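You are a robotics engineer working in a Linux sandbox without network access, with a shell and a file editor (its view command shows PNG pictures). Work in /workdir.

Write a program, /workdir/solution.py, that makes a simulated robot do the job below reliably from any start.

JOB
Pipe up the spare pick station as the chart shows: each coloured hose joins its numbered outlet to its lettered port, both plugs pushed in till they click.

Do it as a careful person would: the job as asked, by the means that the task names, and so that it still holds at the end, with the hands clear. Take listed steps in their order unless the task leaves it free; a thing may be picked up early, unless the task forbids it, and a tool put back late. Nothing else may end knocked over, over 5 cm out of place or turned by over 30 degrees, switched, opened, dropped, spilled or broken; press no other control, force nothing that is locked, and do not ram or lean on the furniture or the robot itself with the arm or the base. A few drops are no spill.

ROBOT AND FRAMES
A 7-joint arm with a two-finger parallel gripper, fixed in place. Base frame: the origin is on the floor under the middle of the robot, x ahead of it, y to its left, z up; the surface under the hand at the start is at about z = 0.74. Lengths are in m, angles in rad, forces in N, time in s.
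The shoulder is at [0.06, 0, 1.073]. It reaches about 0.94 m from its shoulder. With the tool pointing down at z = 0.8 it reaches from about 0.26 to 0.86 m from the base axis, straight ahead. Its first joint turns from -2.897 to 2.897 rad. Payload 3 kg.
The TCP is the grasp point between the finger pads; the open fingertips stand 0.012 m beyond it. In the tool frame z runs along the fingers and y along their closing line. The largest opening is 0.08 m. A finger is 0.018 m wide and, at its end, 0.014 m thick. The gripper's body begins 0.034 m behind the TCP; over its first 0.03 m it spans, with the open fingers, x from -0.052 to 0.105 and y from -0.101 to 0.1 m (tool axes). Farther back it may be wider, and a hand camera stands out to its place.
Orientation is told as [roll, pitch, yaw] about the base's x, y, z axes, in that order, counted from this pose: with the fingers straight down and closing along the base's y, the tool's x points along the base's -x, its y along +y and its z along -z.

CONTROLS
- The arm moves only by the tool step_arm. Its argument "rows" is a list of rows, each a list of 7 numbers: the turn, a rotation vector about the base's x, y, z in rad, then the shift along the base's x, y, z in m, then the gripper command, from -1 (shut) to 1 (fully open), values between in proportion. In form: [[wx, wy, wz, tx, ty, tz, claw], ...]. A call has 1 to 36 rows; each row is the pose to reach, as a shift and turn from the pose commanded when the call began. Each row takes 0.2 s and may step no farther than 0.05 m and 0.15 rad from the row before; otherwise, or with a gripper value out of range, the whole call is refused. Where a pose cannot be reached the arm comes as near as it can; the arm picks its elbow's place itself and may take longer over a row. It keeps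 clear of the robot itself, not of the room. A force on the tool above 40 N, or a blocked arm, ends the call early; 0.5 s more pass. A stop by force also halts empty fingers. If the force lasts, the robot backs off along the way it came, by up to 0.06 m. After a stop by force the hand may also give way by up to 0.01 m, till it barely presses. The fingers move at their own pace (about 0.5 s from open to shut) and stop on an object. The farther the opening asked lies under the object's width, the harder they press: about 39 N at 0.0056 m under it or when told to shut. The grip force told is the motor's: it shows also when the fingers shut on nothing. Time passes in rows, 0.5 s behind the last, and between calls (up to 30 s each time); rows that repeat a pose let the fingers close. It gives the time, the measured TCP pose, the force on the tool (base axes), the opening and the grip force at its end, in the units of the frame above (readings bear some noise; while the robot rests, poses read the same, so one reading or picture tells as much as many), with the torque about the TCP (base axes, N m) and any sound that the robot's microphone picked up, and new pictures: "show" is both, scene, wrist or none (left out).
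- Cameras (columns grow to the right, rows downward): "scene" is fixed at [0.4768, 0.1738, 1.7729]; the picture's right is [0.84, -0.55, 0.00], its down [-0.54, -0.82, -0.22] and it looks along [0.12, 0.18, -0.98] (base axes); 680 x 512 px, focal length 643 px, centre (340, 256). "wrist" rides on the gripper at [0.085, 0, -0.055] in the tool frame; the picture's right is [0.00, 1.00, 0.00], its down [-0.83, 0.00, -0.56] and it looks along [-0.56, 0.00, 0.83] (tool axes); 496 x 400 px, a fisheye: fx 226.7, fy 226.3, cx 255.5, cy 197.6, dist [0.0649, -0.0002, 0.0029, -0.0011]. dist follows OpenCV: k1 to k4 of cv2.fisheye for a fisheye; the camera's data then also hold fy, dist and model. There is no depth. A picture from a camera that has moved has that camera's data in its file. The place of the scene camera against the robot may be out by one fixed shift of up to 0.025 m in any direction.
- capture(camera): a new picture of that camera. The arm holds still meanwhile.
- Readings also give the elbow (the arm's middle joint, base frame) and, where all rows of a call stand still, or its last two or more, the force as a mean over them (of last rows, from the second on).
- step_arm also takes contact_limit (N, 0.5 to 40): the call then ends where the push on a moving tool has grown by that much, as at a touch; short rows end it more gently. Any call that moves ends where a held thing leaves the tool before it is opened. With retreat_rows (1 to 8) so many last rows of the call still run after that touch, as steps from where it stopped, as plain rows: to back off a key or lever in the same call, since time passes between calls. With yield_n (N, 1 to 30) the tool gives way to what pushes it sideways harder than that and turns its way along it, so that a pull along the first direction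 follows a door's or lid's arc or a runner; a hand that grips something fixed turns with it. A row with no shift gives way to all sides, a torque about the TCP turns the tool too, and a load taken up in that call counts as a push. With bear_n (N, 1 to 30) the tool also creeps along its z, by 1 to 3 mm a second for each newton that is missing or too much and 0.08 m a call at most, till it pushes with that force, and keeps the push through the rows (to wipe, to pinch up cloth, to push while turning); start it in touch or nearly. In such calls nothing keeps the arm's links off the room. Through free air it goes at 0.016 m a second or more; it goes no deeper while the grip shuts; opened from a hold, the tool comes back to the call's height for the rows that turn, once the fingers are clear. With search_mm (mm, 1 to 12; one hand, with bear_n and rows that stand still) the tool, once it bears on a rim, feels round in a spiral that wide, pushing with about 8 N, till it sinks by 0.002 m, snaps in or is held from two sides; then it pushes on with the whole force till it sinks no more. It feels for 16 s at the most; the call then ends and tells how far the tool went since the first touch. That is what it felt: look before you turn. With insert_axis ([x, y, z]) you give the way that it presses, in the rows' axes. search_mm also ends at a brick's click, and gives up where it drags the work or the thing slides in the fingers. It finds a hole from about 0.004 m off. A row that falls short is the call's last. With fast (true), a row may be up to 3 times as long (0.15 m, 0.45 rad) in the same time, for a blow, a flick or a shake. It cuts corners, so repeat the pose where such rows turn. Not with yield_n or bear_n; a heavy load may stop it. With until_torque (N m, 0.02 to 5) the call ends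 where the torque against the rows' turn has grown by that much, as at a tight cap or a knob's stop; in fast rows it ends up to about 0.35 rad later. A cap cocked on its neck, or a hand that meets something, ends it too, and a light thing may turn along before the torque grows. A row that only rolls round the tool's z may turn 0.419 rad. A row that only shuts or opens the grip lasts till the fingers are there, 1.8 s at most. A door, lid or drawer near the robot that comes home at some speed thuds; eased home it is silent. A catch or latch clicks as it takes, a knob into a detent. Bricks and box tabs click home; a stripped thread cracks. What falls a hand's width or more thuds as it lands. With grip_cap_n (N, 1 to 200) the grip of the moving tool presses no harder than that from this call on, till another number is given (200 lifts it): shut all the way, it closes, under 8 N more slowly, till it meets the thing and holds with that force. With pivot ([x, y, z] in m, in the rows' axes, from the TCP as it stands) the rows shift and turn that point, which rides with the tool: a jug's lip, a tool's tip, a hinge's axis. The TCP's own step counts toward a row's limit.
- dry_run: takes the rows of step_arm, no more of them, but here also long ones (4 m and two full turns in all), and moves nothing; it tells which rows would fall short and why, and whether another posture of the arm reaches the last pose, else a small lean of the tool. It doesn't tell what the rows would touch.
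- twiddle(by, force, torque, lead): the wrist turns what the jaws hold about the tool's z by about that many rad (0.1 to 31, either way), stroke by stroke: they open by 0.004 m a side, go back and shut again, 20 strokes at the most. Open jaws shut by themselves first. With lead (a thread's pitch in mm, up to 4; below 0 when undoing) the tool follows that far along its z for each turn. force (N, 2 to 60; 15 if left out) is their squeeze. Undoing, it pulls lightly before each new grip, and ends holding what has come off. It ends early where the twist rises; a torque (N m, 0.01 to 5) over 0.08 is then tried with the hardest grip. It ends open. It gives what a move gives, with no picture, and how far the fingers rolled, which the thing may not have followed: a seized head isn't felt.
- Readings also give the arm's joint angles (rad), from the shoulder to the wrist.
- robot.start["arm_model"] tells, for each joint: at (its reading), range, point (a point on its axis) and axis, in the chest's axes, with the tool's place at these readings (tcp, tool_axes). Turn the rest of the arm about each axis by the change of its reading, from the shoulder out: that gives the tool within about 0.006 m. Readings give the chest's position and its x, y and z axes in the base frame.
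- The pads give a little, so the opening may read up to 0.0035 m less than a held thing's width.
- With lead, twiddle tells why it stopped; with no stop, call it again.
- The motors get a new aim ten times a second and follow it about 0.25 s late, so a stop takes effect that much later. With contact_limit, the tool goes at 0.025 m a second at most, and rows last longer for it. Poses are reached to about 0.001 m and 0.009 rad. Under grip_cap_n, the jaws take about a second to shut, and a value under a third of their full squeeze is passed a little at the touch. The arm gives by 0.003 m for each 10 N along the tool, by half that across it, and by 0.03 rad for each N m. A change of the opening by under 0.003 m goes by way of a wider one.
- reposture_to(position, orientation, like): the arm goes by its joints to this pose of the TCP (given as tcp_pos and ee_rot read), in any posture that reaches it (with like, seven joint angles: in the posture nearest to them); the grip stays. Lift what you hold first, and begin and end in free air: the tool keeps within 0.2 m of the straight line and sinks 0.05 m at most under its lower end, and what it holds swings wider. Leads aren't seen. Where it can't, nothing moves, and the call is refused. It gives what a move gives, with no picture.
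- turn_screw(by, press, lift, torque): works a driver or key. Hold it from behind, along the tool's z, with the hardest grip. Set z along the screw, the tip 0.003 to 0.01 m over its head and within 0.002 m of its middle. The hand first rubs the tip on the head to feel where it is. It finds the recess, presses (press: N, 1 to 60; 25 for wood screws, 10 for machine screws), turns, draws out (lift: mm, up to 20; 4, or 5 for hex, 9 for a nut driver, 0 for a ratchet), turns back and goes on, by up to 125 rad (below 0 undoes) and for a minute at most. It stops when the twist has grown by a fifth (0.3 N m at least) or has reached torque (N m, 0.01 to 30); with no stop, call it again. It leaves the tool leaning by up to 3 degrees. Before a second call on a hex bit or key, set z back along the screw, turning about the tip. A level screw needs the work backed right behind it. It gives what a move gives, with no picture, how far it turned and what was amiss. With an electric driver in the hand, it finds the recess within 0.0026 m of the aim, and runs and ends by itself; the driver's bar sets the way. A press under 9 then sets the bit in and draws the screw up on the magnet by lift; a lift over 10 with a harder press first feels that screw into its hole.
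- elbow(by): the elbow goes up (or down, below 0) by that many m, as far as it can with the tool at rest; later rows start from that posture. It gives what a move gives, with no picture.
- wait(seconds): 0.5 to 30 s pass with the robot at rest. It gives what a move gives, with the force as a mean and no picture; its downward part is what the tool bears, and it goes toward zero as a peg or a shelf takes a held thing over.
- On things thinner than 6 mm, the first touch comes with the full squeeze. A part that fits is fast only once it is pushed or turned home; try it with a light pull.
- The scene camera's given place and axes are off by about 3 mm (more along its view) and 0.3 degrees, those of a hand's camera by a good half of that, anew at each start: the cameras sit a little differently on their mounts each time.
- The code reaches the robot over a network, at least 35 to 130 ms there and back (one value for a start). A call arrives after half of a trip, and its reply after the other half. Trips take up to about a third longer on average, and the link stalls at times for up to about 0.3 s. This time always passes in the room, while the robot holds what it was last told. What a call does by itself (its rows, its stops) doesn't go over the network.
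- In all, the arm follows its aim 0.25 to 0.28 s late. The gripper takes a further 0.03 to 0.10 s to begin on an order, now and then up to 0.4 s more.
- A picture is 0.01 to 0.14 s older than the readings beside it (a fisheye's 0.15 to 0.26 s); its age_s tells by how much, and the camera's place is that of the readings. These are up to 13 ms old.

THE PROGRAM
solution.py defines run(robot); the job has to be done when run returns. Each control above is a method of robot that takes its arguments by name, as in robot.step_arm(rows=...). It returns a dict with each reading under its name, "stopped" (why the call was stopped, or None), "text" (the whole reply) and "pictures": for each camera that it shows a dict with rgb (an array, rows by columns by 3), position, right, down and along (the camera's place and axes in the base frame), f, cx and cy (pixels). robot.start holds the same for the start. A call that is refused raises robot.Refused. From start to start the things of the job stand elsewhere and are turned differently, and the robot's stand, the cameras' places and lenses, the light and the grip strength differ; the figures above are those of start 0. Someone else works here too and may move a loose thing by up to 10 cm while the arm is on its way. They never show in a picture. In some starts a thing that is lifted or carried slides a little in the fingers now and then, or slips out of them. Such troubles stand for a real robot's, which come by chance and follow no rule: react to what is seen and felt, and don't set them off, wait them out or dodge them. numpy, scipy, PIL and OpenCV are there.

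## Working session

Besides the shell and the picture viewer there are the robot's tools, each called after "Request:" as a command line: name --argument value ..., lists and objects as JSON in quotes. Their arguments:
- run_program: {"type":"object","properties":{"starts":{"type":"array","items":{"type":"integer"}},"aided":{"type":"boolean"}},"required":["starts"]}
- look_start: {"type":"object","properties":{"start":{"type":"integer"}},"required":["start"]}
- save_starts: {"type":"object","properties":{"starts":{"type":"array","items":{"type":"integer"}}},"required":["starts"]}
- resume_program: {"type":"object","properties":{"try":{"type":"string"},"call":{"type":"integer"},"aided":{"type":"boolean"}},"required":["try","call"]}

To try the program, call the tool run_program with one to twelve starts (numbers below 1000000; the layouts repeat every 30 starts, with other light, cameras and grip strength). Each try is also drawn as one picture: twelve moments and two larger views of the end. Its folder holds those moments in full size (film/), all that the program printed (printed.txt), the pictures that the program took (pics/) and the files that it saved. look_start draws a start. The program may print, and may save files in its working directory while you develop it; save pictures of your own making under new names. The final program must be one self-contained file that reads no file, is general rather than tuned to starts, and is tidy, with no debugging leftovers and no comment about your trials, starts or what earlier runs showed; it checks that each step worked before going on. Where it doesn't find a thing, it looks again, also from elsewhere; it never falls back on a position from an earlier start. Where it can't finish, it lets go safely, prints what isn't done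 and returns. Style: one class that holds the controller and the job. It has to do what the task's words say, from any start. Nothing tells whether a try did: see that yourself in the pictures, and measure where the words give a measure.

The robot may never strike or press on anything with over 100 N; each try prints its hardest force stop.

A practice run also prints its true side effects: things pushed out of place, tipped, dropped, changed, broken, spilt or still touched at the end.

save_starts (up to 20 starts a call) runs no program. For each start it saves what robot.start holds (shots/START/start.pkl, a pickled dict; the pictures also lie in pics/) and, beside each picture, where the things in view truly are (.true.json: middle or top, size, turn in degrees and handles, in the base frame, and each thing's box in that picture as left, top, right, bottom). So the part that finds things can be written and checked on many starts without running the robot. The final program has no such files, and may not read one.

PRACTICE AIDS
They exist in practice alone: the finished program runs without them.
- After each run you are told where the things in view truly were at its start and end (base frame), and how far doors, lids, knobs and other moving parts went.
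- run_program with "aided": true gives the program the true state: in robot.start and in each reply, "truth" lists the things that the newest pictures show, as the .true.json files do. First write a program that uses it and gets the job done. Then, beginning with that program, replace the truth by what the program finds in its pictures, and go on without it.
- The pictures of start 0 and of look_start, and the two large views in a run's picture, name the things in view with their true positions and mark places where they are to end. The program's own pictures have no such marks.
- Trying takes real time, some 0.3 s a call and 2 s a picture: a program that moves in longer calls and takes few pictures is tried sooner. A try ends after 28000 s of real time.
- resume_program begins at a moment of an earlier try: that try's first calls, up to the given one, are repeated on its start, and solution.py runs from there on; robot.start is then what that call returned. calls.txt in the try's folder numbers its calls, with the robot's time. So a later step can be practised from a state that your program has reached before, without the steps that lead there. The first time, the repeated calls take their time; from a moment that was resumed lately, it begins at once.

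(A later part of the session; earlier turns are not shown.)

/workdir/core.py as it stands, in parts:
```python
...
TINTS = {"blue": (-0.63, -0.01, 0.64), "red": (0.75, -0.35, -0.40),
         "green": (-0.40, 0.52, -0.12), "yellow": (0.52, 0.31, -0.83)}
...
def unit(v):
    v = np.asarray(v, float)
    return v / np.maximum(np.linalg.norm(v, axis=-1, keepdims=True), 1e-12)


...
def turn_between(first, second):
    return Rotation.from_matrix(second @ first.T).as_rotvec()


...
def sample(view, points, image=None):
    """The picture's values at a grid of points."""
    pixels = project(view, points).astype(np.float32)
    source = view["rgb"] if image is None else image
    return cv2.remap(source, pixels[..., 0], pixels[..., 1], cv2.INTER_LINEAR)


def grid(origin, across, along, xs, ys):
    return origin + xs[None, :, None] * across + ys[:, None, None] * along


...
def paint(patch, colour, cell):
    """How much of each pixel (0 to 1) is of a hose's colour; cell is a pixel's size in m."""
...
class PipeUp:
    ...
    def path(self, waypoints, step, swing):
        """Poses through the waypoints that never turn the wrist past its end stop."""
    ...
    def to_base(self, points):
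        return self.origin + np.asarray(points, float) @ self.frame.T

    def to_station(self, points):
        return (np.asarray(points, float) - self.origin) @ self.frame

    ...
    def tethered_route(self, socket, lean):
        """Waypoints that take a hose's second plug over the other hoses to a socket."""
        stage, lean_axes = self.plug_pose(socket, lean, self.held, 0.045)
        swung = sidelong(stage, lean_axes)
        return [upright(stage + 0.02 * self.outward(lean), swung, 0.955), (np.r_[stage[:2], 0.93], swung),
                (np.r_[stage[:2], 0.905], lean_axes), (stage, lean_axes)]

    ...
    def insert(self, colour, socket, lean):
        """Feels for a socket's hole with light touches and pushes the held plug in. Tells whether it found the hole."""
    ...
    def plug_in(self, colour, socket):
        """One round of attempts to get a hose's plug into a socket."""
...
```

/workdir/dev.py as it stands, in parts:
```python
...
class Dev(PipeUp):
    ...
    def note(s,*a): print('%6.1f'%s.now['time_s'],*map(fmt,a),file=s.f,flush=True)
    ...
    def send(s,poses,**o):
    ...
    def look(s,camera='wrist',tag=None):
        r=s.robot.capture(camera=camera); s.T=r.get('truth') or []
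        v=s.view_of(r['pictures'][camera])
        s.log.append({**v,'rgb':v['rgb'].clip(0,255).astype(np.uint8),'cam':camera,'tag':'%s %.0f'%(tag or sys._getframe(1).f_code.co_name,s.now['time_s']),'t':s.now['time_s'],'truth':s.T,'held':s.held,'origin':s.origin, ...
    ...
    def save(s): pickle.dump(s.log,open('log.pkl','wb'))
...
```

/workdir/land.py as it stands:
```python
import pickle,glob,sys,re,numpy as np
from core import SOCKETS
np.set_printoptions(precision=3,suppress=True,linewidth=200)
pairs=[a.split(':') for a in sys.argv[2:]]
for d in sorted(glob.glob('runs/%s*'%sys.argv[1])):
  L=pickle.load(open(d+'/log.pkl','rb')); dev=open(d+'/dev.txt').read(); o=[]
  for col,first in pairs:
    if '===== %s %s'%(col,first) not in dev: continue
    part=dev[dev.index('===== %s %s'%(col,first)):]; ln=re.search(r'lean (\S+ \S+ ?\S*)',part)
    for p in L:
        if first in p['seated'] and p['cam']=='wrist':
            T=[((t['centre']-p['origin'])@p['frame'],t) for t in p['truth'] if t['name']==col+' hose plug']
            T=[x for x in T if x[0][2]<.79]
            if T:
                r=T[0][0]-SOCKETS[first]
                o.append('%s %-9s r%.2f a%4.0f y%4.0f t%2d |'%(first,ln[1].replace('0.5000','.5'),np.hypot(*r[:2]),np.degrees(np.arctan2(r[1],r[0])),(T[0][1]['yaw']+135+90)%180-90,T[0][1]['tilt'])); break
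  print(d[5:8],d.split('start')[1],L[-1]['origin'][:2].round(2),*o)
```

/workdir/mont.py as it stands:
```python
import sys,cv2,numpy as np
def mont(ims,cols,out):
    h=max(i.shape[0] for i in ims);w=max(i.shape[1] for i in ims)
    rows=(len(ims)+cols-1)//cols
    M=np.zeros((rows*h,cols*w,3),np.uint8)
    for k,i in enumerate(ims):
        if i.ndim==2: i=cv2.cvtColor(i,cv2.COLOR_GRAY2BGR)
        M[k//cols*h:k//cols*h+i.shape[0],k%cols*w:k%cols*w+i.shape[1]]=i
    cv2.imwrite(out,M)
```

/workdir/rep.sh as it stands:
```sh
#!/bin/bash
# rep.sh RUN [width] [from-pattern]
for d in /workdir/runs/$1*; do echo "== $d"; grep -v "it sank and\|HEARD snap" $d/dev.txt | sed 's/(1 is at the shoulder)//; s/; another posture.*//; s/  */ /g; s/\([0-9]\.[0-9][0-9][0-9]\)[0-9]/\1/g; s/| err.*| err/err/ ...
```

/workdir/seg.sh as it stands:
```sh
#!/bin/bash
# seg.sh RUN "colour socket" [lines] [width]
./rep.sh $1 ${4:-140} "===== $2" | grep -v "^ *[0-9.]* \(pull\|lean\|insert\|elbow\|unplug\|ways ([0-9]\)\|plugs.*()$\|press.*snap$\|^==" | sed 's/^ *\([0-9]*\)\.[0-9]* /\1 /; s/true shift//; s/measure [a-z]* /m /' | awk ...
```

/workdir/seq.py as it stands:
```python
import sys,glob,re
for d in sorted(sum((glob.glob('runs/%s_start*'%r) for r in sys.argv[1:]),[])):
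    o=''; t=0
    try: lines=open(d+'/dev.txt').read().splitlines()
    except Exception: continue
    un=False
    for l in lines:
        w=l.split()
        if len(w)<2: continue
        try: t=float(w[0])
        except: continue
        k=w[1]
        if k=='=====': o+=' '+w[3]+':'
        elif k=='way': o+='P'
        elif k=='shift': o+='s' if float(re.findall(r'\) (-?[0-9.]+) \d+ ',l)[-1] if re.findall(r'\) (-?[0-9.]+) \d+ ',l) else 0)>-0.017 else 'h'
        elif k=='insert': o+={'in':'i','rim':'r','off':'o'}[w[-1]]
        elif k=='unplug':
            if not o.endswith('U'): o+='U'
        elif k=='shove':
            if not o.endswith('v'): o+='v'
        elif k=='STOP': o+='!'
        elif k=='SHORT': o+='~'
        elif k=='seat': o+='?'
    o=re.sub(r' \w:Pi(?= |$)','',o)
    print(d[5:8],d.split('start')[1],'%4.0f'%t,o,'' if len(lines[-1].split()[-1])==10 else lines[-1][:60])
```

```bash
cd /workdir && python3 seq.py 035; python3 land.py 035 black:5 green:E yellow:D; grep -n -B8 -A6 "STOP" runs/035_start50/dev.txt | cut -c1-220
```

```text
035 33  726  1:s!sPi D:sPi 3:hPi 5:Prri C:Prrrriv 
035 42  765  1:sPi A:Pi~ B:~Pi E:PrrroPi C:sPi~~  765.4    SHORT 0.1007 0.7860 [ 1.7  -1.13 -1.31  2.64  2.37
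035 46  785  1:sPi D:sPi E:sPi 3:h!hPi C:sPi 
035 47  663  1:sPi 2:Prri A:Prri C:sPi 
035 48  802  1:sPrri B:hPrri 5:sPi C:Prri 
035 50 1009  1:sPi 2:~Pi A:PP!Pi 3:sPi 4:Prri C:sssssssUi C:sssPi 
035 51  755  1:sPi B:Piv E:h!Pi 3:hPi 
035 53  668  1:sPi A:Piv 3:sPi 
035 55  706  1:sPi A:Piv 4:Prri 
035 57  875  1:sPi 2:P~Pi A:shhPi D:sPi 
035 58  710  1:sPi B:hPi 3:hPi 
035 59  769  1:sPi A:Prrrriv D:sPi 3:hPi 4:P~~~Pi C:Piv 
035 33 [0.51 0.33] 5 45 1 -34  r0.18 a -40 y  -5 t75 | E 300 1 -15 r0.15 a  23 y -36 t85 | D 285 1 2   r0.19 a  22 y -14 t89 |
035 42 [0.4  0.22] 5 45 1 -18  r0.19 a -41 y -10 t88 | E 300 1 -15 r0.15 a   5 y -48 t89 | D 285 1 2   r0.19 a  23 y -12 t90 |
035 46 [0.44 0.19] 5 45 1 -22  r0.19 a -47 y -38 t82 | E 300 1 -15 r0.16 a  14 y -17 t90 | D 285 1 2   r0.20 a  18 y -12 t86 |
035 47 [0.44 0.19] 5 45 1 -22  r0.13 a  43 y  81 t89 | E 300 1 -15 r0.14 a  26 y -43 t83 | D 285 1 2   r0.20 a  28 y  10 t74 |
035 48 [0.41 0.29] 5 45 1 -18  r0.18 a -61 y -20 t52 | E 300 1 -15 r0.16 a  13 y -19 t90 | D 285 1 2   r0.19 a  22 y -12 t90 |
035 50 [0.51 0.19] 5 45 1 -34  r0.09 a  79 y -46 t67 | E 300 1 -15 r0.10 a  -8 y -66 t90 | D 285 1 2   r0.20 a  30 y   6 t76 |
035 51 [0.51 0.26] 5 45 1 -34  r0.17 a -57 y -14 t57 | E 300 1 -15 r0.13 a  19 y -54 t82 | D 285 1 2   r0.20 a  18 y  -6 t74 |
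035 53 [0.44 0.26] 5 45 1 -18  r0.18 a -43 y  -8 t75 | E 300 1 -15 r0.14 a  20 y -48 t83 | D 285 1 2   r0.20 a  22 y  -8 t84 |
035 55 [0.44 0.33] 5 45 1 -18  r0.17 a -57 y  -8 t53 | E 300 1 -15 r0.21 a  73 y  77 t74 | D 285 1 2   r0.20 a  21 y  -9 t86 |
035 57 [0.51 0.33] 5 45 1 -34  r0.17 a -13 y  19 t90 | E 300 1 -15 r0.20 a  62 y  66 t75 | D 285 1 2   r0.19 a  22 y -13 t88 |
035 58 [0.48 0.29] 5 45 1 -26  r0.17 a -11 y  22 t90 | E 300 1 -15 r0.16 a  22 y -29 t88 | D 285 1 2   r0.20 a  23 y  -9 t88 |
035 59 [0.51 0.33] 5 45 1 -34  r0.15 a -34 y  -4 t76 | E 300 1 -15 r0.17 a  30 y -21 t87 | D 285 1 2   r0.20 a  20 y -11 t88 |
41- 224.6 way 51.0000 0.0000 0.0515 0.1280
42- 234.8 plugs red -0.2400 0.0300 (([-0.244  0.04 ] [-0.959  0.283]))
43- 239.5 measure red | err [ 0.7  0.6 -2.8] yaw -20.0 z 0.7462 pitch 0.0 lk 0.89 | err [ 0.7  0.6 -0.9] yaw -19.6 z 0.7489 pitch -18.6 lk 0.96
44- 239.5 ways (1.5200 1.7600 0.9900 1.2800 1.1500 1.6300 1.3900 1.9600 1.6200)
45- 239.5 way 44.0000 0.0000 0.0290 0.1308
46- 245.6 flat False 0.0006 [ 0.45 -0.01  0.33]
47- 246.4 gauge red -0.0004 0.5108 true shift [ 0.3 -0.2  0.6] w 0.0111 tilt 73
48- 249.1 lean 320 0 0
49: 259.3    STOP stopped in row 20: the force on the tool passed its limit at 134 N (the readings are from after the stop); the
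50- 259.3    HEARD thud
51- 259.3    KEY ((stopped in row 20 the force on the tool passed its limit at 134 N (the reading) (stops so far 1, the hardest at 134 N))
52- 263.4    HEARD thud
53- 272.3 plugs red -0.2400 0.0300 (([-0.236  0.041] [-0.686 -0.727]))
54- 279.8 measure red | err [ 0.3  1.  -5.8] yaw 0.1 z 0.7462 pitch 0.0 lk 0.51 | err [1.  0.1 0.6] yaw 10.0 z 0.7540 pitch -31.9 lk 0.97
55- 279.8 ways (0.0000 0.2600 0.2600 0.5200 0.5200 0.7600 0.7600 0.3000 0.5600 0.5600 0.8200 0.8200 1.0600 1.0600)
```

```bash
cd /workdir && for s in 33 51; do grep -n -B4 -A2 "STOP" runs/035_start$s/dev.txt | cut -c1-200; done
```

```text
4-  49.7 plugs blue -0.2400 0.0300 (([-0.216  0.169] [0.034 0.999]) ([-0.227 -0.111] [-0.037 -0.999]))
5-  58.8 measure blue | err [1.3 0.6 0.6] yaw -0.5 z 0.7466 pitch 0.0 lk 0.98 | err [1.3 0.6 0.7] yaw -0.3 z 0.7467 pitch -0.8 lk 0.98
6-  58.8 ways ()
7-  58.8 shift [-0.26 -0.1 ] [ 0.259 -0.966] 90.0000 (False 0) 0 3 0.0275 0.1824
8:  65.3    STOP stopped in row 8: the force on the tool passed its limit at 40 N (the readings are from after the stop); the c
9-  65.3    KEY ((stopped in row 8 the force on the tool passed its limit at 40 N (the readings) (stops so far 1, the hardest at 40 N))
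10-  74.2 plugs blue -0.2400 0.0300 (([-0.216  0.169] [0.004 1.   ]) ([-0.227 -0.11 ] [-0.034 -0.999]))
90- 401.8 measure green | err [0.7 0.1 0.6] yaw 0.1 z 0.7466 pitch 0.0 lk 0.95 | err [0.6 0.1 0.3] yaw 0.2 z 0.7464 pitch -0.8 lk 0.96
91- 401.8 ways ()
92- 409.0 hose ([-0.196 -0.013  0.743] [-0.213  0.012  0.741] [-0.229  0.037  0.74 ] [-0.236  0.066  0.74 ])
93- 409.0 shift [-0.26 -0.1 ] [ 0.574 -0.819] 90.0000 (False 0) -0.0570 3 0.0084 0.1824
94: 415.0    STOP stopped in row 1: the force on the tool passed its limit at 40 N (the readings are from after the stop); the c
95- 415.0    KEY ((stopped in row 1 the force on the tool passed its limit at 40 N (the readings) (stops so far 1, the hardest at 40 N))
96- 428.0 plugs green 0.2400 0.0300 ()
```

```bash
cd /workdir && awk '$1>246 && $1<268' runs/035_start50/calls_dev.txt | cut -c1-260; grep -A12 "^ 259.3" runs/035_start50/calls_dev.txt | cut -c1-400 | head -20; echo; awk '$1>58 && $1<68' runs/035_start33/calls_dev.txt | cut -c1-200;  awk '$1>409 && $1<418' runs/035_start51/calls_dev.txt | cut -c1-200
```

```text
 246.4 1 [-0.24   0.037  0.763] F [-0.7, -0.7, 0.4] w 0.0111 q [0.58 0.5  0.3  2.35 1.25 0.31 0.8 ] {}
 249.1 8 [-0.15   0.023  0.939] F [-0.5, 1.3, -0.6] w 0.0111 q [ 0.77 -0.01 -0.06  2.47 -0.    0.69  1.89] {}
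 254.6 24 [-0.116 -0.05   0.952] F [-0.1, 0.0, 0.0] w 0.011 q [ 0.89 -0.24 -0.29  2.67 -0.1   0.7  -0.77] {}
 259.3 20 [-0.117 -0.051  0.872] F [0.1, -0.7, -0.5] w 0.0027 q [ 1.42  0.02 -0.97  2.71  1.48  0.7  -2.51] {}
 260.6 2 [-0.117 -0.051  0.872] F [-0.07, 0.07, -0.31] w 0.0185 q [ 1.42  0.02 -0.97  2.71  1.48  0.7  -2.51] {}
 261.9 3 [-0.116 -0.05   0.923] F [0.0, 0.8, -0.8] w 0.0185 q [ 1.34 -0.26 -0.89  2.77  1.16  0.54 -2.23] {}
 263.4 4 [-0.116 -0.052  1.04 ] F [-0.9, 0.4, -0.1] w 0.0185 q [ 0.98 -0.57 -0.57  2.78  0.67  0.66 -1.69] {}
 259.3 20 [-0.117 -0.051  0.872] F [0.1, -0.7, -0.5] w 0.0027 q [ 1.42  0.02 -0.97  2.71  1.48  0.7  -2.51] {}
 260.6 2 [-0.117 -0.051  0.872] F [-0.07, 0.07, -0.31] w 0.0185 q [ 1.42  0.02 -0.97  2.71  1.48  0.7  -2.51] {}
 261.9 3 [-0.116 -0.05   0.923] F [0.0, 0.8, -0.8] w 0.0185 q [ 1.34 -0.26 -0.89  2.77  1.16  0.54 -2.23] {}
 263.4 4 [-0.116 -0.052  1.04 ] F [-0.9, 0.4, -0.1] w 0.0185 q [ 0.98 -0.57 -0.57  2.78  0.67  0.66 -1.69] {}
 270.7 24 [-0.234  0.03   1.027] F [0.0, -0.6, 0.1] w 0.0185 q [ 0.37 -0.16  0.48  2.36  0.21  0.94  1.5 ] {}
 272.3 5 [-0.233  0.03   0.968] F [-0.5, 0.0, 0.1] w 0.0185 q [ 0.37 -0.02  0.39  2.4   0.61  0.88  1.12] {}
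 278.0 20 [-0.27   0.086  0.845] F [-0.1, -0.1, 0.6] w 0.0185 q [ 0.44  0.46  0.46  2.12 -0.01  0.78  0.85] {}
 279.8 5 [-0.188  0.01   0.845] F [-0.6, 0.4, -0.2] w 0.0185 q [0.27 0.27 0.46 2.4  0.07 0.7  0.64] {}
 281.7 3 [-0.237  0.043  0.805] F [-0.3, -0.1, -0.6] w 0.0185 q [ 0.46  0.41  0.38  2.34 -0.13  0.52  0.88] {}
 284.5 7 [-0.237  0.041  0.767] F [-0.3, 0.3, 0.1] w 0.0185 q [ 0.5   0.51  0.33  2.33 -0.18  0.42  0.91] {'contact_limit': 12}
 286.0 3 [-0.237  0.041  0.767] F [-0.05, 0.06, -0.14] w 0.0103 q [ 0.5   0.51  0.33  2.33 -0.18  0.42  0.91] {}
 286.8 1 [-0.236  0.042  0.768] F [0.2, 0.3, -0.3] w 0.0103 q [ 0.49  0.51  0.34  2.32 -0.17  0.44  0.9 ] {}
 289.3 8 [-0.148  0.026  0.939] F [-0.1, -0.4, -0.5] w 0.0103 q [ 0.32 -0.    0.38  2.45 -0.01  0.7   0.65] {}

  58.8 5 [-0.171 -0.103  0.843] F [-0.1, -0.1, -0.5] w 0.0194 q [0.92 0.26 0.04 2.37 0.06 0.78 0.16] {}
  62.6 3 [-0.228 -0.112  0.795] F [0.06, -0.03, -0.26] w 0.0194 q [ 1.06  0.33  0.03  2.51 -0.03  0.3   0.37] {}
  65.3 8 [-0.228 -0.111  0.752] F [0.1, -0.4, 1.1] w 0.0193 q [ 1.06  0.46  0.02  2.47 -0.04  0.21  0.39] {'contact_limit': 12}
  66.3 2 [-0.228 -0.111  0.752] F [-0.23, 0.09, -0.04] w 0.0194 q [ 1.06  0.46  0.02  2.47 -0.04  0.21  0.39] {}
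  67.8 4 [-0.228 -0.11   0.832] F [0.3, 0.2, 0.3] w 0.0194 q [ 1.04  0.23  0.04  2.52 -0.02  0.4   0.37] {}
 411.3 3 [-0.207  0.004  0.793] F [-0.7, 0.2, 0.3] w 0.0195 q [ 0.88  0.43  0.04  2.31 -0.1   0.45 -0.39] {}
 414.1 7 [-0.206  0.005  0.752] F [-2.2, -0.3, 5.4] w 0.0193 q [ 0.91  0.54  0.01  2.28 -0.08  0.37 -0.4 ] {'contact_limit': 12}
 415.0 3 [-0.206  0.005  0.752] F [-1.07, -1.8, 6.62] w 0.0031 q [ 0.91  0.54  0.01  2.27 -0.09  0.39 -0.39] {}
 417.6 10 [-0.293 -0.053  0.764] F [0.5, -0.4, 0.4] w 0.0031 q [ 1.03  0.44  0.07  2.44 -0.1   0.25 -0.21] {}
```

```bash
cd /workdir && ls runs/035_start50 runs/035_start50/film | head -40; grep -n " 25[0-9]\.\| 26[0-4]\." runs/035_start50/calls.txt | cut -c1-200; grep -n "134" -r runs/035_start50/*.txt | cut -c1-500 | head -5; for d in runs/03[245]*; do awk '/===== red A/{f=1} /===== blue B/{f=0} f&&/ lean /{print $1}' $d/dev.txt | head -1 | while read t; do echo -n "$d "; awk -v t=$t '$1>t+0.1' $d/calls_dev.txt | sed -n 2p | sed 's/.*q //'; done; done
```

```text
runs/035_start50:
calls.txt
calls_dev.txt
dev.txt
film
film.png
log.pkl
pics
printed.txt
solution.py

runs/035_start50/film:
00_0s.png
01_46s.png
02_92s.png
03_120s.png
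04_172s.png
05_244s.png
06_346s.png
07_487s.png
08_675s.png
09_791s.png
10_926s.png
11_1012s.png
133:133 254.6 s step_arm
134:134 259.3 s step_arm
135:135 260.6 s step_arm
136:136 261.9 s step_arm
137:137 263.4 s step_arm
runs/035_start50/calls.txt:134:134 259.3 s step_arm
runs/035_start50/calls_dev.txt:305: 711.3 24 [0.091 0.134 1.   ] F [1.2, -0.3, 0.3] w 0.0191 q [ 0.5   0.37 -0.18  1.76  0.08  1.02 -0.17] {}
runs/035_start50/dev.txt:49: 259.3    STOP stopped in row 20: the force on the tool passed its limit at 134 N (the readings are from after the stop); the
runs/035_start50/dev.txt:51: 259.3    KEY ((stopped in row 20 the force on the tool passed its limit at 134 N (the reading) (stops so far 1, the hardest at 134 N))
runs/032_start31 tcp_pos: [0.5826, 0.4255, 0.8429]
runs/032_start35 [ 1.84 -0.86 -1.52  3.    0.88  0.01 -2.29] {}
runs/032_start36 [ 1.02  0.13 -0.45  2.62  1.71  0.82 -2.61] {}
runs/032_start37 tcp_pos: [0.8743, 0.0762, 0.9409]
runs/032_start39 [ 1.84 -0.88 -1.54  3.    0.86 -0.01 -2.28] {}
runs/032_start43 [ 0.7   0.21 -0.09  2.48  1.68  0.76 -2.54] {}
runs/034_start33 [ 0.76  0.1  -0.03  2.52  1.7   0.68 -2.44] {}
runs/034_start38 [ 1.66 -0.66 -1.47  2.93  0.88  0.29 -2.33] {}
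runs/034_start46 [ 0.1   0.51  0.36  1.98  0.16  1.38 -2.74] {}
runs/034_start48 [ 2.1  -0.43 -1.25  2.78  1.7   0.31 -2.62] {}
runs/034_start49 [ 1.86 -0.81 -1.49  2.96  1.14  0.06 -2.5 ] {}
runs/034_start50 tcp_pos: [0.8689, 0.0684, 0.9583]
runs/034_start53 [ 1.58 -0.12 -0.88  2.8   1.78  0.62 -2.63] {}
runs/034_start54 [ 2.   -1.06 -1.47  3.03  1.03 -0.26 -2.32] {}
runs/034_start55 [ 1.59 -0.01 -0.71  2.66  1.9   0.62 -2.53] {}
runs/034_start57 [ 0.92  0.15 -0.19  2.51  1.77  0.72 -2.51] {}
runs/034_start58 [ 0.6   0.08  0.11  2.64  1.83  0.7  -2.62] {}
runs/034_start59 [ 0.9   0.15 -0.18  2.51  1.76  0.71 -2.51] {}
runs/035_start33 [ 1.03  0.15 -0.31  2.51  1.78  0.74 -2.51] {}
runs/035_start42 [ 0.56 -0.16  0.12  2.94  1.86  0.75 -2.69] {}
runs/035_start46 [ 1.86 -0.89 -1.56  3.    0.83 -0.02 -2.26] {}
runs/035_start47 [ 1.84 -0.87 -1.52  3.    0.9   0.   -2.3 ] {}
runs/035_start48 [ 2.23 -0.94 -1.48  2.93  0.77 -0.2  -1.97] {}
runs/035_start50 tcp_pos: [0.8692, 0.0685, 0.9572]
runs/035_start51 [ 1.11  0.12 -0.54  2.62  1.72  0.82 -2.6 ] {}
runs/035_start53 [ 1.86 -0.33 -1.14  2.8   1.7   0.43 -2.61] {}
runs/035_start55 [ 0.97 -0.01 -0.13  2.65  1.74  0.68 -2.48] {}
runs/035_start57 tcp_pos: [0.406, 0.5667, 1.006]
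runs/035_start58 [ 0.96  0.03 -0.24  2.66  1.79  0.7  -2.56] {}
runs/035_start59 [ 0.95  0.17 -0.17  2.49  1.7   0.59 -2.43] {}
```

```bash
cd /workdir && cat > solution.py <<'E'
import sys,pickle; sys.path.insert(0,'/workdir')
from dev import *
def run(robot):
    a=Dev(robot)
    L=pickle.load(open('/workdir/runs/035_start50/log.pkl','rb'))
    p=[x for x in L if x['held'] is not None and 240<x['t']<250][-1]
    a.origin,a.frame,a.seated=p['origin'],p['frame'],p['seated']; a.held=p['held']; a.opening=0.0
    a.chart=(a.to_base([0,.3,.74]),a.frame)
    rt=a.tethered_route('A',320)
    poses=a.path(rt,0.03,0.11); poses+=[poses[-1]]
    print(len(poses),a.now['joint angles'])
    a.send(poses[:24]); print(a.now['joint angles'])
    for k,q in enumerate(poses[24:]):
        a.send([q]); n=a.now
        print(k+1,'%.1f'%n['time_s'],a.to_station(a.position),a.to_station(q[0]),np.round(n['joint angles'],2),n['ft_force'],n['gripper_width'],n['stopped'] or '')
    a.look('scene'); a.save()
E
```

```text
(no output)
```

Request:
resume_program --try "035_start50" --call 131 --aided true

```text
start 50: the program ran to its end; ended at 269 s after 22 calls; force stops 0; side effects: none; picture: runs/036_start50/film.png
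truly, at the start (base frame, m): blue air hose middle [0.386, 0.371, 0.743]; blue hose plug middle [0.489, 0.468, 0.746], turned -45.0 degrees; blue hose plug middle [0.289, 0.268, 0.746], turned -45.0 degrees; red air hose middle [0.775, -0.02, 0.743]; red hose plug middle [0.855, 0.096, 0.746], turned -37.0 degrees; red hose plug middle [0.686, -0.131, 0.746], turned -37.0 degrees; green air hose middle [0.332, 0.476, 0.743]; green hose plug middle [0.44, 0.568, 0.746], turned -48.0 degrees; green hose plug middle [0.231, 0.377, 0.746], turned -48.0 degrees; yellow air hose middle [0.72, 0.069, 0.743]; yellow hose plug middle [0.827, 0.162, 0.746], turned -51.0 degrees; yellow hose plug middle [0.607, -0.016, 0.746], turned -51.0 degrees; black air hose middle [0.334, 0.394, 0.743]; black hose plug middle [0.427, 0.501, 0.746], turned -39.0 degrees; black hose plug middle [0.248, 0.281, 0.746], turned -39.0 degrees
truly, at the end (base frame, m): blue air hose middle [0.409, 0.315, 0.803]; blue hose plug middle [0.34, 0.414, 0.75], turned 45.0 degrees; blue hose plug middle [0.489, 0.278, 0.808], turned 113.0 degrees; red air hose middle [0.428, 0.279, 0.806]; red hose plug middle [0.518, 0.25, 0.809], turned -69.0 degrees; red hose plug middle [0.324, 0.349, 0.748], turned -112.0 degrees; green air hose middle [0.356, 0.453, 0.743]; green hose plug middle [0.438, 0.566, 0.746], turned -23.0 degrees; green hose plug middle [0.242, 0.376, 0.746], turned -74.0 degrees; yellow air hose middle [0.72, 0.069, 0.743]; yellow hose plug middle [0.827, 0.162, 0.746], turned -51.0 degrees; yellow hose plug middle [0.607, -0.016, 0.746], turned -51.0 degrees; black air hose middle [0.334, 0.394, 0.743]; black hose plug middle [0.427, 0.501, 0.746], turned -39.0 degrees; black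 hose plug middle [0.248, 0.281, 0.746], turned -40.0 degrees; piping chart middle [0.715, 0.446, 0.873], turned -41.0 degrees
2.464, -0.009, 0.688, 1.894]
[0.791, -0.239, -0.19, 2.676, -0.065, 0.702, -0.791]
1 253.3 [-0.114 -0.054  0.951] [-0.114 -0.054  0.952] [ 0.84 -0.25 -0.25  2.68 -0.1   0.7  -0.88] [-0.6, -1.0, 0.9] 0.0 
2 254.2 [-0.112 -0.057  0.953] [-0.112 -0.057  0.953] [ 0.85 -0.26 -0.27  2.69 -0.1   0.71 -0.99] [0.4, 0.4, 0.0] 0.0 
3 255.0 [-0.112 -0.06   0.954] [-0.111 -0.06   0.953] [ 0.86 -0.27 -0.28  2.7  -0.11  0.71 -1.1 ] [-0.3, -0.5, -0.7] 0.0 
4 255.8 [-0.109 -0.063  0.953] [-0.11  -0.063  0.954] [ 0.87 -0.28 -0.3   2.71 -0.13  0.71 -1.2 ] [0.6, -0.3, -0.4] 0.0 
5 256.6 [-0.109 -0.068  0.954] [-0.108 -0.066  0.954] [ 0.88 -0.3  -0.31  2.72 -0.14  0.71 -1.3 ] [0.1, -0.3, -0.1] 0.0 
6 257.5 [-0.106 -0.068  0.955] [-0.107 -0.07   0.955] [ 0.89 -0.3  -0.33  2.72 -0.14  0.71 -1.42] [0.3, -0.8, -0.6] 0.0 
7 258.3 [-0.109 -0.068  0.951] [-0.109 -0.068  0.951] [ 0.93 -0.3  -0.39  2.73 -0.02  0.69 -1.53] [0.7, 0.1, -0.4] 0.0 
8 259.1 [-0.111 -0.067  0.948] [-0.111 -0.066  0.948] [ 0.98 -0.3  -0.48  2.72  0.14  0.69 -1.69] [-0.8, -0.4, -0.6] 0.0 
9 259.9 [-0.113 -0.063  0.944] [-0.113 -0.064  0.944] [ 1.03 -0.27 -0.55  2.71  0.28  0.7  -1.82] [0.0, 0.1, 0.6] 0.0 
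10 260.8 [-0.115 -0.063  0.941] [-0.115 -0.062  0.941] [ 1.08 -0.26 -0.63  2.7   0.44  0.72 -1.98] [0.4, 0.1, -1.1] 0.0 
11 261.6 [-0.118 -0.06   0.937] [-0.118 -0.06   0.937] [ 1.13 -0.22 -0.7   2.68  0.59  0.78 -2.1 ] [0.5, -0.9, -0.5] 0.0 
12 262.4 [-0.119 -0.059  0.933] [-0.12  -0.059  0.933] [ 1.16 -0.18 -0.77  2.65  0.72  0.86 -2.25] [-0.5, 0.0, -0.5] 0.0 
13 263.3 [-0.122 -0.056  0.93 ] [-0.122 -0.057  0.93 ] [ 1.18 -0.12 -0.82  2.62  0.86  0.95 -2.37] [0.5, 0.4, -0.3] 0.0 
14 264.1 [-0.121 -0.057  0.924] [-0.122 -0.057  0.924] [ 1.17 -0.14 -0.81  2.67  0.94  0.87 -2.35] [0.3, 0.1, 0.0] 0.0 
15 264.9 [-0.123 -0.057  0.918] [-0.122 -0.057  0.917] [ 1.23 -0.16 -0.84  2.71  1.03  0.78 -2.34] [0.8, 1.0, -1.0] 0.0 
16 265.8 [-0.122 -0.057  0.911] [-0.122 -0.057  0.911] [ 1.24 -0.17 -0.83  2.74  1.15  0.7  -2.34] [-0.5, -0.4, -0.2] 0.0 
17 266.6 [-0.122 -0.057  0.904] [-0.122 -0.057  0.905] [ 1.25 -0.17 -0.81  2.76  1.28  0.62 -2.36] [0.5, 0.6, 1.0] 0.0 
18 267.4 [-0.123 -0.056  0.889] [-0.122 -0.057  0.888] [ 1.27 -0.09 -0.82  2.75  1.4   0.66 -2.46] [0.3, 0.1, 0.5] 0.0 
19 268.2 [-0.121 -0.057  0.871] [-0.122 -0.057  0.872] [ 1.27  0.   -0.83  2.72  1.46  0.71 -2.52] [0.7, -0.1, 1.7] 0.0 
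20 269.1 [-0.123 -0.057  0.872] [-0.122 -0.057  0.872] [ 1.27  0.   -0.82  2.72  1.46  0.71 -2.51] [0.4, -0.3, 0.7] 0.0
```

```bash
cd /workdir && sed -n 30,48p runs/035_start50/dev.txt | cut -c1-170; sed -n 112,131p runs/035_start50/calls.txt | tr '\n' ';'; cat show.py; cat > solution.py <<'E'
import sys,pickle; sys.path.insert(0,'/workdir')
from dev import *
class X(Dev):
    def follow(s,w,step=0.034,swing=0.11,rest=0,**o):
        if getattr(s,'trace',0) and len(w)==4 and s.held is not None and not o and step==0.03:
            poses=s.path(w,step,swing); poses+=[poses[-1]]
            for k in range(0,len(poses),6):
                ok=s.send(poses[k:k+6]); s.look('scene'); s.look()
                s.note('tr',k,s.to_station(s.position),s.force,s.now['gripper_width'])
            s.save(); raise SystemExit
        return super().follow(w,step,swing,rest,**o)
def run(robot):
    a=X(robot)
    L=pickle.load(open('/workdir/runs/035_start50/log.pkl','rb'))
    p=[x for x in L if x['held'] is not None and 240<x['t']<250][-1]
    a.origin,a.frame,a.seated=p['origin'],p['frame'],p['seated']
    a.mount_error=np.r_[p['given'][1]@(p['position']-p['given'][0]),turn_between(p['given'][1],p['axes'])]
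    a.chart=(a.to_base([0,.3,.74]),a.frame); a.trace=1
    try: a.plug_in('red','A')
    except SystemExit: pass
E
```

```text
 177.1 lean 45 1 169
 193.7 gauge red 0.0001 0.4329 true shift [-0.3  0.7  0.3] w 0.0104 tilt 2
 201.6    HEARD snap
 202.8 press 3/2.6[-2  1  3] 6/3.9[-1 -1  6] 8/5.6[-1 -2  7] 11/6.7[-1 -1 12] 14/10.3[-1 -1 13]snap
 202.8 pull 2.8700 0.0001 None
 204.1 pull 5.8000 0.0001 None
 205.1 insert 2 0.0000 0.0000 in
 209.8 ===== red A
 219.7 plugs red -0.2400 0.0300 (([-0.245  0.035] [-0.975  0.223]))
 224.6 measure red | err [ 0.6  1.5 -5.8] yaw -37.1 z 0.7462 pitch 0.0 lk 0.59 | err [1.6 1.3 0.6] yaw -29.5 z 0.7538 pitch -28.9 lk 0.96
 224.6 ways (0.0000 0.2600 0.2600 0.6300 0.5200 1.2300 0.7600 0.3000 0.6100 0.5600 0.9300 0.8200 1.5300 1.0600)
 224.6 way 51.0000 0.0000 0.0515 0.1280
 234.8 plugs red -0.2400 0.0300 (([-0.244  0.04 ] [-0.959  0.283]))
 239.5 measure red | err [ 0.7  0.6 -2.8] yaw -20.0 z 0.7462 pitch 0.0 lk 0.89 | err [ 0.7  0.6 -0.9] yaw -19.6 z 0.7489 pitch -18.6 lk 0.96
 239.5 ways (1.5200 1.7600 0.9900 1.2800 1.1500 1.6300 1.3900 1.9600 1.6200)
 239.5 way 44.0000 0.0000 0.0290 0.1308
 245.6 flat False 0.0006 [ 0.45 -0.01  0.33]
 246.4 gauge red -0.0004 0.5108 true shift [ 0.3 -0.2  0.6] w 0.0111 tilt 73
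 249.1 lean 320 0 0
112 224.8 s capture;113 225.2 s dry_run;114 226.4 s step_arm;115 229.3 s step_arm;116 230.7 s step_arm;117 231.7 s step_arm;118 233.0 s step_arm;119 234.8 s step_arm;120 234.9 s capture;121 237.7 s step_arm;122 237.8 s capture;123 239.5 s step_arm;124 239.6 s capture;125 240.1 s dry_run;126 241.3 s step_arm;127 244.2 s step_arm;128 245.6 s step_arm;129 246.4 s step_arm;130 246.5 s capture;131 249.1 s step_arm;import sys,pickle,cv2,glob
from mont import mont
# show.py run cam cols crop(x0,y0,x1,y1) scale [idx...]
run=glob.glob('runs/%s*'%sys.argv[1])[0]
L=[p for p in pickle.load(open(run+'/log.pkl','rb')) if p['cam']==sys.argv[2]]
cols=int(sys.argv[3]); x0,y0,x1,y1=map(int,sys.argv[4].split(',')); sc=float(sys.argv[5])
idx=[int(x) for x in sys.argv[6:]] or range(len(L))
ims=[]
for k in idx:
    i=cv2.resize(cv2.cvtColor(L[k]['rgb'].astype('uint8'),cv2.COLOR_RGB2BGR)[y0:y1,x0:x1],None,fx=sc,fy=sc,interpolation=cv2.INTER_CUBIC)
    cv2.putText(i,'%d %s'%(k,L[k].get('tag','')),(4,16),0,0.55,(0,255,255),1); ims.append(i)
mont(ims,cols,'v/%s.png'%('a' if sys.argv[2]=='scene' else 'b')); print(len(L))
```

```bash
cd /workdir && python3 - <<'E'
import pickle
L=[p for p in pickle.load(open('runs/035_start50/log.pkl','rb')) if p['cam']=='wrist']
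print([(k,p['tag']) for k,p in enumerate(L) if 215<p['t']<283])
E
python3 show.py 035_start50 wrist 3 0,0,496,400 1 $(python3 -c "
import pickle
L=[p for p in pickle.load(open('runs/035_start50/log.pkl','rb')) if p['cam']=='wrist']
print(*[k for k,p in enumerate(L) if 223<p['t']<273][-6:])")
```

```text
[(21, 'overlook 220'), (22, 'close_views 223'), (23, 'close_views 225'), (24, 'overlook 235'), (25, 'close_views 238'), (26, 'close_views 240'), (27, 'gauge 246'), (28, 'overlook 272'), (29, 'close_views 278'), (30, 'close_views 280')]
107
```

View /workdir/v/b.png

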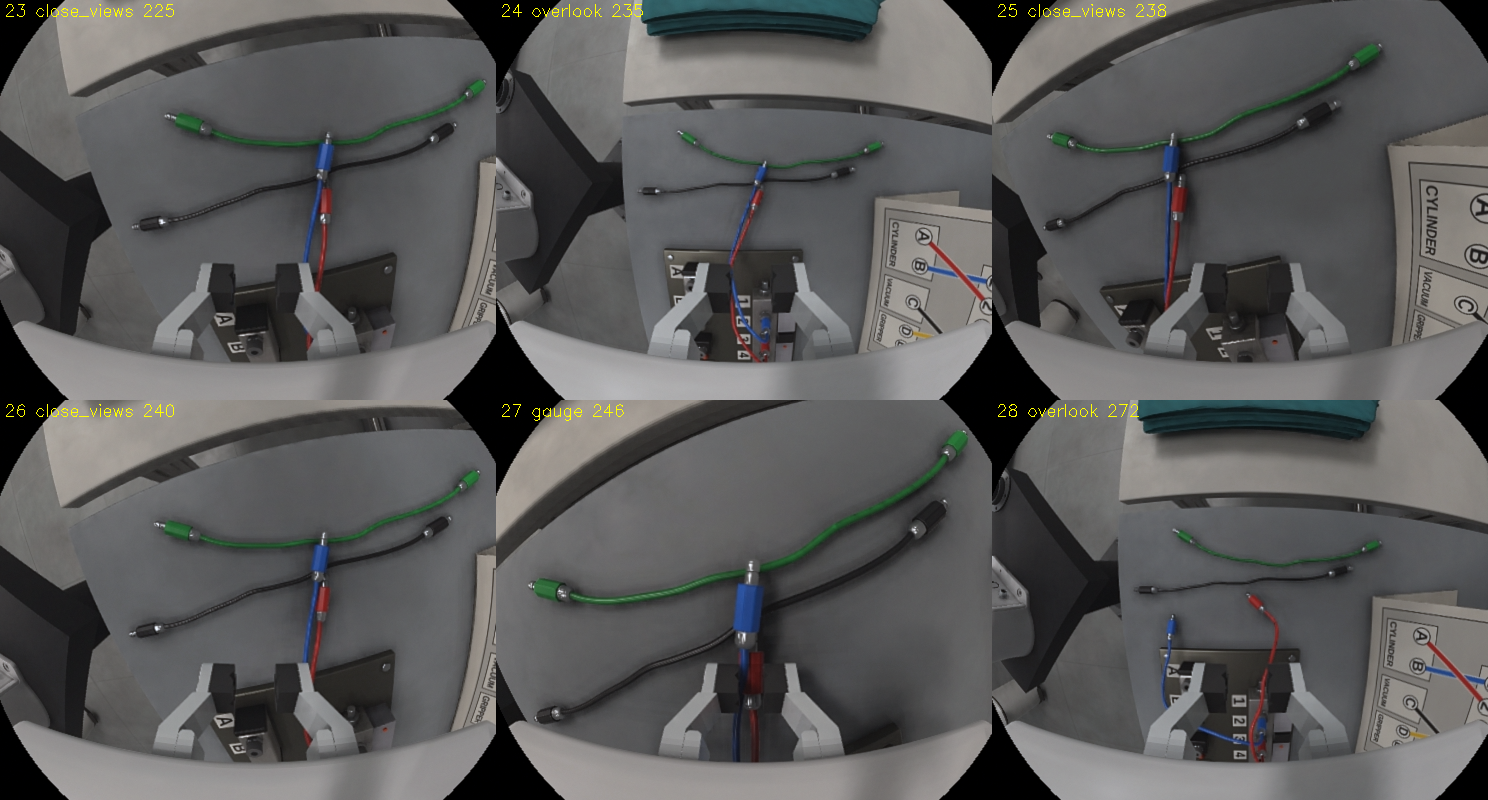

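```bash
cd /workdir && cat > t_for.py <<'E'
import pickle,glob,re,numpy as np,cv2
from core import *
from mont import mont
a=PipeUp.__new__(PipeUp); R=[]
for d in sorted(glob.glob('runs/03[1245]_start*')):
    try: L=pickle.load(open(d+'/log.pkl','rb'))
    except Exception: continue
    G=[(float(l.split()[0]),l.split()[2]) for l in open(d+'/dev.txt') if ' gauge ' in l[:14]]
    for p in L:
        if not p['tag'].startswith('gauge') or p['held'] is None: continue
        g=[c for t,c in G if abs(t-p['t'])<.3]
        if not g: continue
        col=g[0]; v={**p,'rgb':np.float32(p['rgb'])}; P,A=p['tool']
        m,ax=P+A@p['held'][0],A@p['held'][1]
        cell=.0005
        patch=sample(v,grid(m,A[:,1],ax,np.arange(-12,13)*cell,np.arange(-30,13)*cell))
        sc={n:paint(patch,n,cell).mean() for n in TINTS if n!=col}
        n=max(sc,key=sc.get)
        R.append((sc[n],d[5:8]+'_'+d[-2:],round(p['t']),col,n,p['width'],P[2]<.8,p))
pickle.dump([r[:7] for r in R],open('for.pkl','wb'))
W=np.array([r[5] for r in R if r[6]]); print(len(R),np.percentile(W,[0,1,10,50,90,99,100]))
R.sort(key=lambda r:-r[0])
for r in R[:14]: print('%.3f'%r[0],*r[1:7])
print([r[1:6] for r in sorted(R,key=lambda r:-r[5])[:8]])
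ims=[]
for r in [r for r in R if r[6]][:12]:
    i=cv2.resize(cv2.cvtColor(r[7]['rgb'],cv2.COLOR_RGB2BGR)[200:340,195:315],None,fx=2,fy=2,interpolation=cv2.INTER_CUBIC); cv2.putText(i,'%.3f %s %s'%(r[0],r[3],r[1]),(4,16),0,0.5,(0,255,255),1); ims.append(i)
mont(ims,6,'v/b.png')
E
python3 t_for.py
```

```text
937 [0.0095 0.0098 0.0099 0.0103 0.0106 0.011  0.0111]
0.152 035_33 630 black blue 0.0103 False
0.147 034_33 1238 black blue 0.0103 False
0.132 035_33 685 black blue 0.0097 False
0.132 034_33 1421 black blue 0.0102 False
0.105 035_59 614 yellow red 0.0106 True
0.105 035_42 734 black red 0.0102 True
0.092 035_33 613 black blue 0.0104 True
0.086 031_45 491 green yellow 0.0101 True
0.084 031_45 696 black yellow 0.0102 True
0.083 035_50 246 red blue 0.0111 True
0.081 035_33 676 black blue 0.0104 True
0.080 034_33 1221 black blue 0.0104 True
0.075 032_43 636 black blue 0.0099 False
0.075 034_57 745 black blue 0.0102 False
[('035_50', 246, 'red', 'blue', 0.0111), ('035_51', 227, 'red', 'blue', 0.0111), ('031_34', 273, 'blue', 'red', 0.0111), ('031_34', 285, 'blue', 'red', 0.0111), ('034_33', 1170, 'yellow', 'blue', 0.011), ('035_46', 588, 'green', 'blue', 0.011), ('034_33', 1162, 'yellow', 'blue', 0.011), ('035_51', 293, 'blue', 'red', 0.011)]
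```

View /workdir/v/b.png

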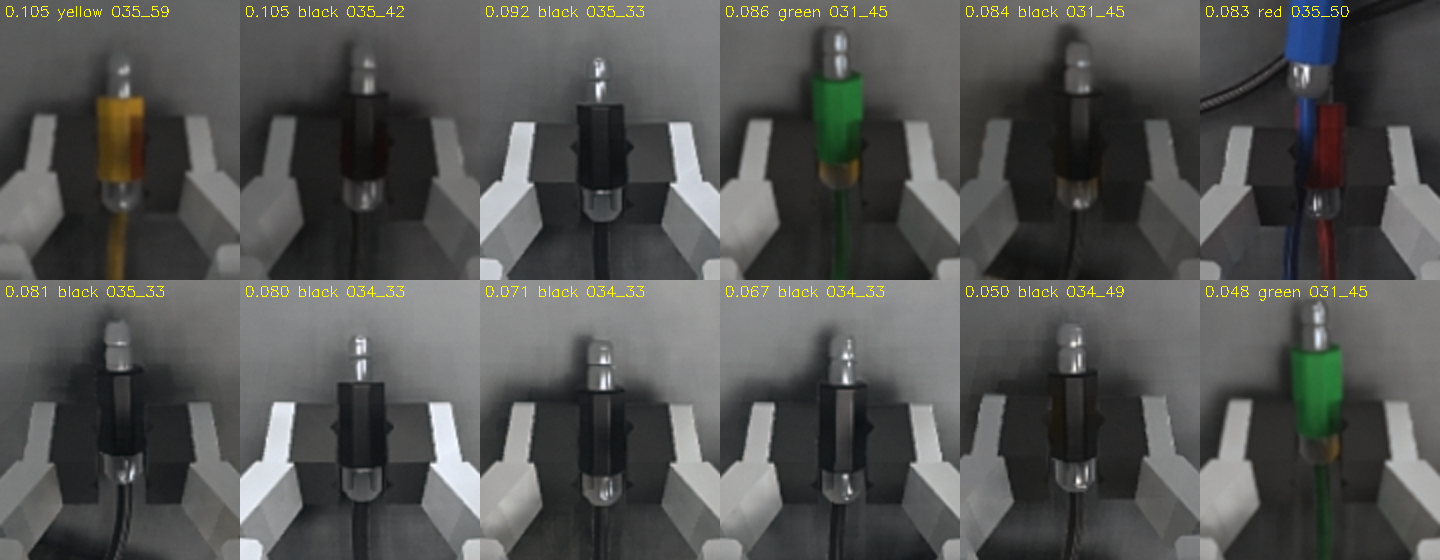

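```bash
cd /workdir && sed -i 's/sc={n:paint(patch,n,cell).mean() for n in TINTS if n!=col}/sc={n:(paint(patch+15,n,cell).max(1)>0.3).mean() for n in TINTS if n!=col}/; s/np.arange(-12,13)\*cell,np.arange(-30,13)\*cell/np.arange(-14,15)*cell,np.arange(-60,21)*cell/' t_for.py && python3 t_for.py | head -12
```

```text
937 [0.0095 0.0098 0.0099 0.0103 0.0106 0.011  0.0111]
0.383 035_48 184 red yellow 0.0103 True
0.321 035_59 614 yellow red 0.0106 True
0.284 034_57 745 black yellow 0.0102 False
0.284 035_50 246 red blue 0.0111 True
0.272 031_44 598 black yellow 0.01 False
0.272 035_42 670 black yellow 0.01 False
0.247 035_50 645 black yellow 0.0102 False
0.247 035_59 238 red blue 0.0098 True
0.247 035_59 253 red blue 0.0104 True
0.235 031_31 409 blue red 0.0104 False
0.235 035_59 246 red blue 0.0101 True
```

View /workdir/v/b.png

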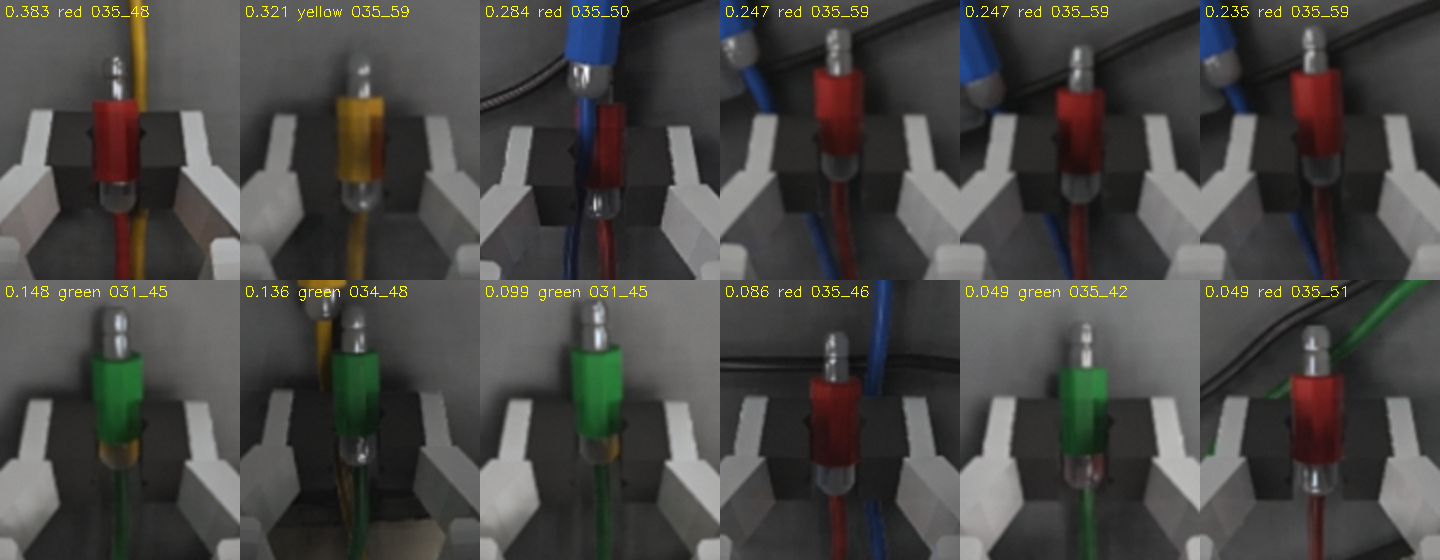

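```bash
cd /workdir && python3 - <<'E'
s=open('t_for.py').read()
a=s.index('        patch=sample'); b=s.index('        R.append')
s=s[:a]+'''        if col=='black': continue
        facing=unit(v['position']-m); xs=np.arange(-24,25)*0.00025
        w=paint(sample(v,grid(m+.005*facing,A[:,1],ax,xs,np.arange(-.004,.008,.0005))),col,cell).mean(0)
        n='%.2f'%w.mean(); sc={n:abs(w@xs/w.sum()*1000)}
'''+s[b:]
open('t_for.py','w').write(s)
E
python3 t_for.py | head -12
```

```text
739 [0.0095 0.0098 0.0099 0.0103 0.0106 0.011  0.0111]
1.728 035_50 246 red 0.46 0.0111 True
0.886 034_48 548 green 0.44 0.0098 False
0.870 034_53 492 yellow 0.70 0.0108 True
0.824 031_31 175 red 0.44 0.0104 False
0.821 034_58 657 yellow 0.31 0.01 False
0.793 035_50 287 red 0.80 0.0103 True
0.792 031_41 543 yellow 0.37 0.0102 False
0.788 035_55 478 green 0.43 0.0105 True
0.784 034_54 334 yellow 0.45 0.0103 False
0.783 032_35 494 yellow 0.42 0.0098 False
0.772 035_57 650 green 0.44 0.0102 False
```

```bash
cd /workdir && python3 land.py 035 blue:1 red:2; ./seg.sh 035_start50 "black C" 30 120
```

```text
035 33 [0.51 0.33] 1 45 1 170  r0.21 a-172 y  17 t75 | 2 45 1 173  r0.19 a 180 y -20 t66 |
035 42 [0.4  0.22] 1 45 1 -178 r0.20 a-167 y  20 t63 | 2 45 1 145  r0.19 a 161 y -35 t73 |
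035 46 [0.44 0.19] 1 45 1 174  r0.21 a-172 y  16 t58 | 2 45 1 173  r0.20 a-165 y  17 t71 |
035 47 [0.44 0.19] 1 45 1 170  r0.20 a-177 y   9 t73 | 2 45 1 145  r0.19 a 162 y -31 t74 |
035 48 [0.41 0.29] 1 45 1 -174 r0.19 a-165 y  11 t70 | 2 45 1 177  r0.20 a-175 y   1 t71 |
035 50 [0.51 0.19] 1 45 1 170  r0.20 a-178 y   8 t67 | 2 45 1 169  r0.20 a-176 y  11 t57 |
035 51 [0.51 0.26] 1 45 1 -178 r0.22 a-161 y  24 t73 | 2 45 1 161  r0.19 a 173 y -18 t66 |
035 53 [0.44 0.26] 1 45 1 174  r0.20 a-172 y  16 t69 | 2 45 1 173  r0.19 a-176 y -20 t69 |
035 55 [0.44 0.33] 1 45 1 -170 r0.20 a-163 y  27 t69 | 2 45 1 169  r0.21 a 178 y -17 t68 |
035 57 [0.51 0.33] 1 45 1 -178 r0.21 a-166 y  22 t70 | 2 45 1 169  r0.13 a-178 y  52 t62 |
035 58 [0.48 0.29] 1 45 1 178  r0.20 a-170 y  12 t71 | 2 45 1 169  r0.20 a 178 y -15 t70 |
035 59 [0.51 0.33] 1 45 1 -174 r0.20 a-163 y  21 t66 | 2 45 1 177  r0.20 a-167 y  -2 t74 |
662 ===== black C
689 plugs black .100 .130 (([.097 .141] [-.024 1. ]))
704 m err [ .4 -.4 -.5] yaw -37.8 z .750 pitch -20.0 lk .94
704 m err [ 3.2 .5 -.2] yaw -41.0 z .749 pitch 9.4 lk .65
704 ways ()
704 shift [ .28 -.015] [ .951 -.309] 90.000 (True 0) 0 3 .014 .205
740 plugs black .240 .030 (([ .223 -.008] [.999 .046]))
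745 m err [ 1.2 -.8 -.7] yaw -1.1 z .745 pitch -.1 lk .88
745 m err [ 3. .9 -.8] yaw 2.8 z .745 pitch .8 lk .72
745 ways ()
745 shift [ .269 -.042] [ .899 -.438] 90.000 (False 0) 0 3 .033 .205
760 plugs black .240 .030 (([ .224 -.034] [ .992 -.129]))
765 m err [ 1.5 -.4 -.3] yaw -.2 z .745 pitch 1.1 lk .90
765 m err [ 3.1 .4 -.4] yaw 4.4 z .745 pitch 2.5 lk .76
765 ways ()
765 shift [ .28 -.015] [ .951 -.309] 90.000 (False 0) 0 3 .031 .205
779 plugs black .240 .030 (([ .226 -.012] [ 1. -.019]))
784 m err [ 1.4 -.8 -.6] yaw -.6 z .745 pitch .8 lk .86
784 m err [ 2.7 .8 -.5] yaw 4.0 z .745 pitch -.6 lk .71
784 ways ()
784 shift [ .269 -.042] [ .899 -.438] 90.000 (False 0) 0 3 .034 .205
799 plugs black .240 .030 (([ .227 -.028] [ .995 -.097]))
804 m err [ 1.2 -.4 -.2] yaw -1.8 z .745 pitch 1.4 lk .89
804 m err [ 3.1 .5 -.3] yaw 1.8 z .745 pitch .8 lk .73
804 ways ()
804 shift [ .254 -.067] [ .829 -.559] 90.000 (False 0) 0 3 .033 .205
819 plugs black .240 .030 (([ .226 -.051] [ .959 -.283]))
824 m err [ 1.9 .1 -.5] yaw -2.1 z .745 pitch .5 lk .92
824 m err [ 2.3 -. -.6] yaw 2.1 z .745 pitch .3 lk .73
824 ways ()
```

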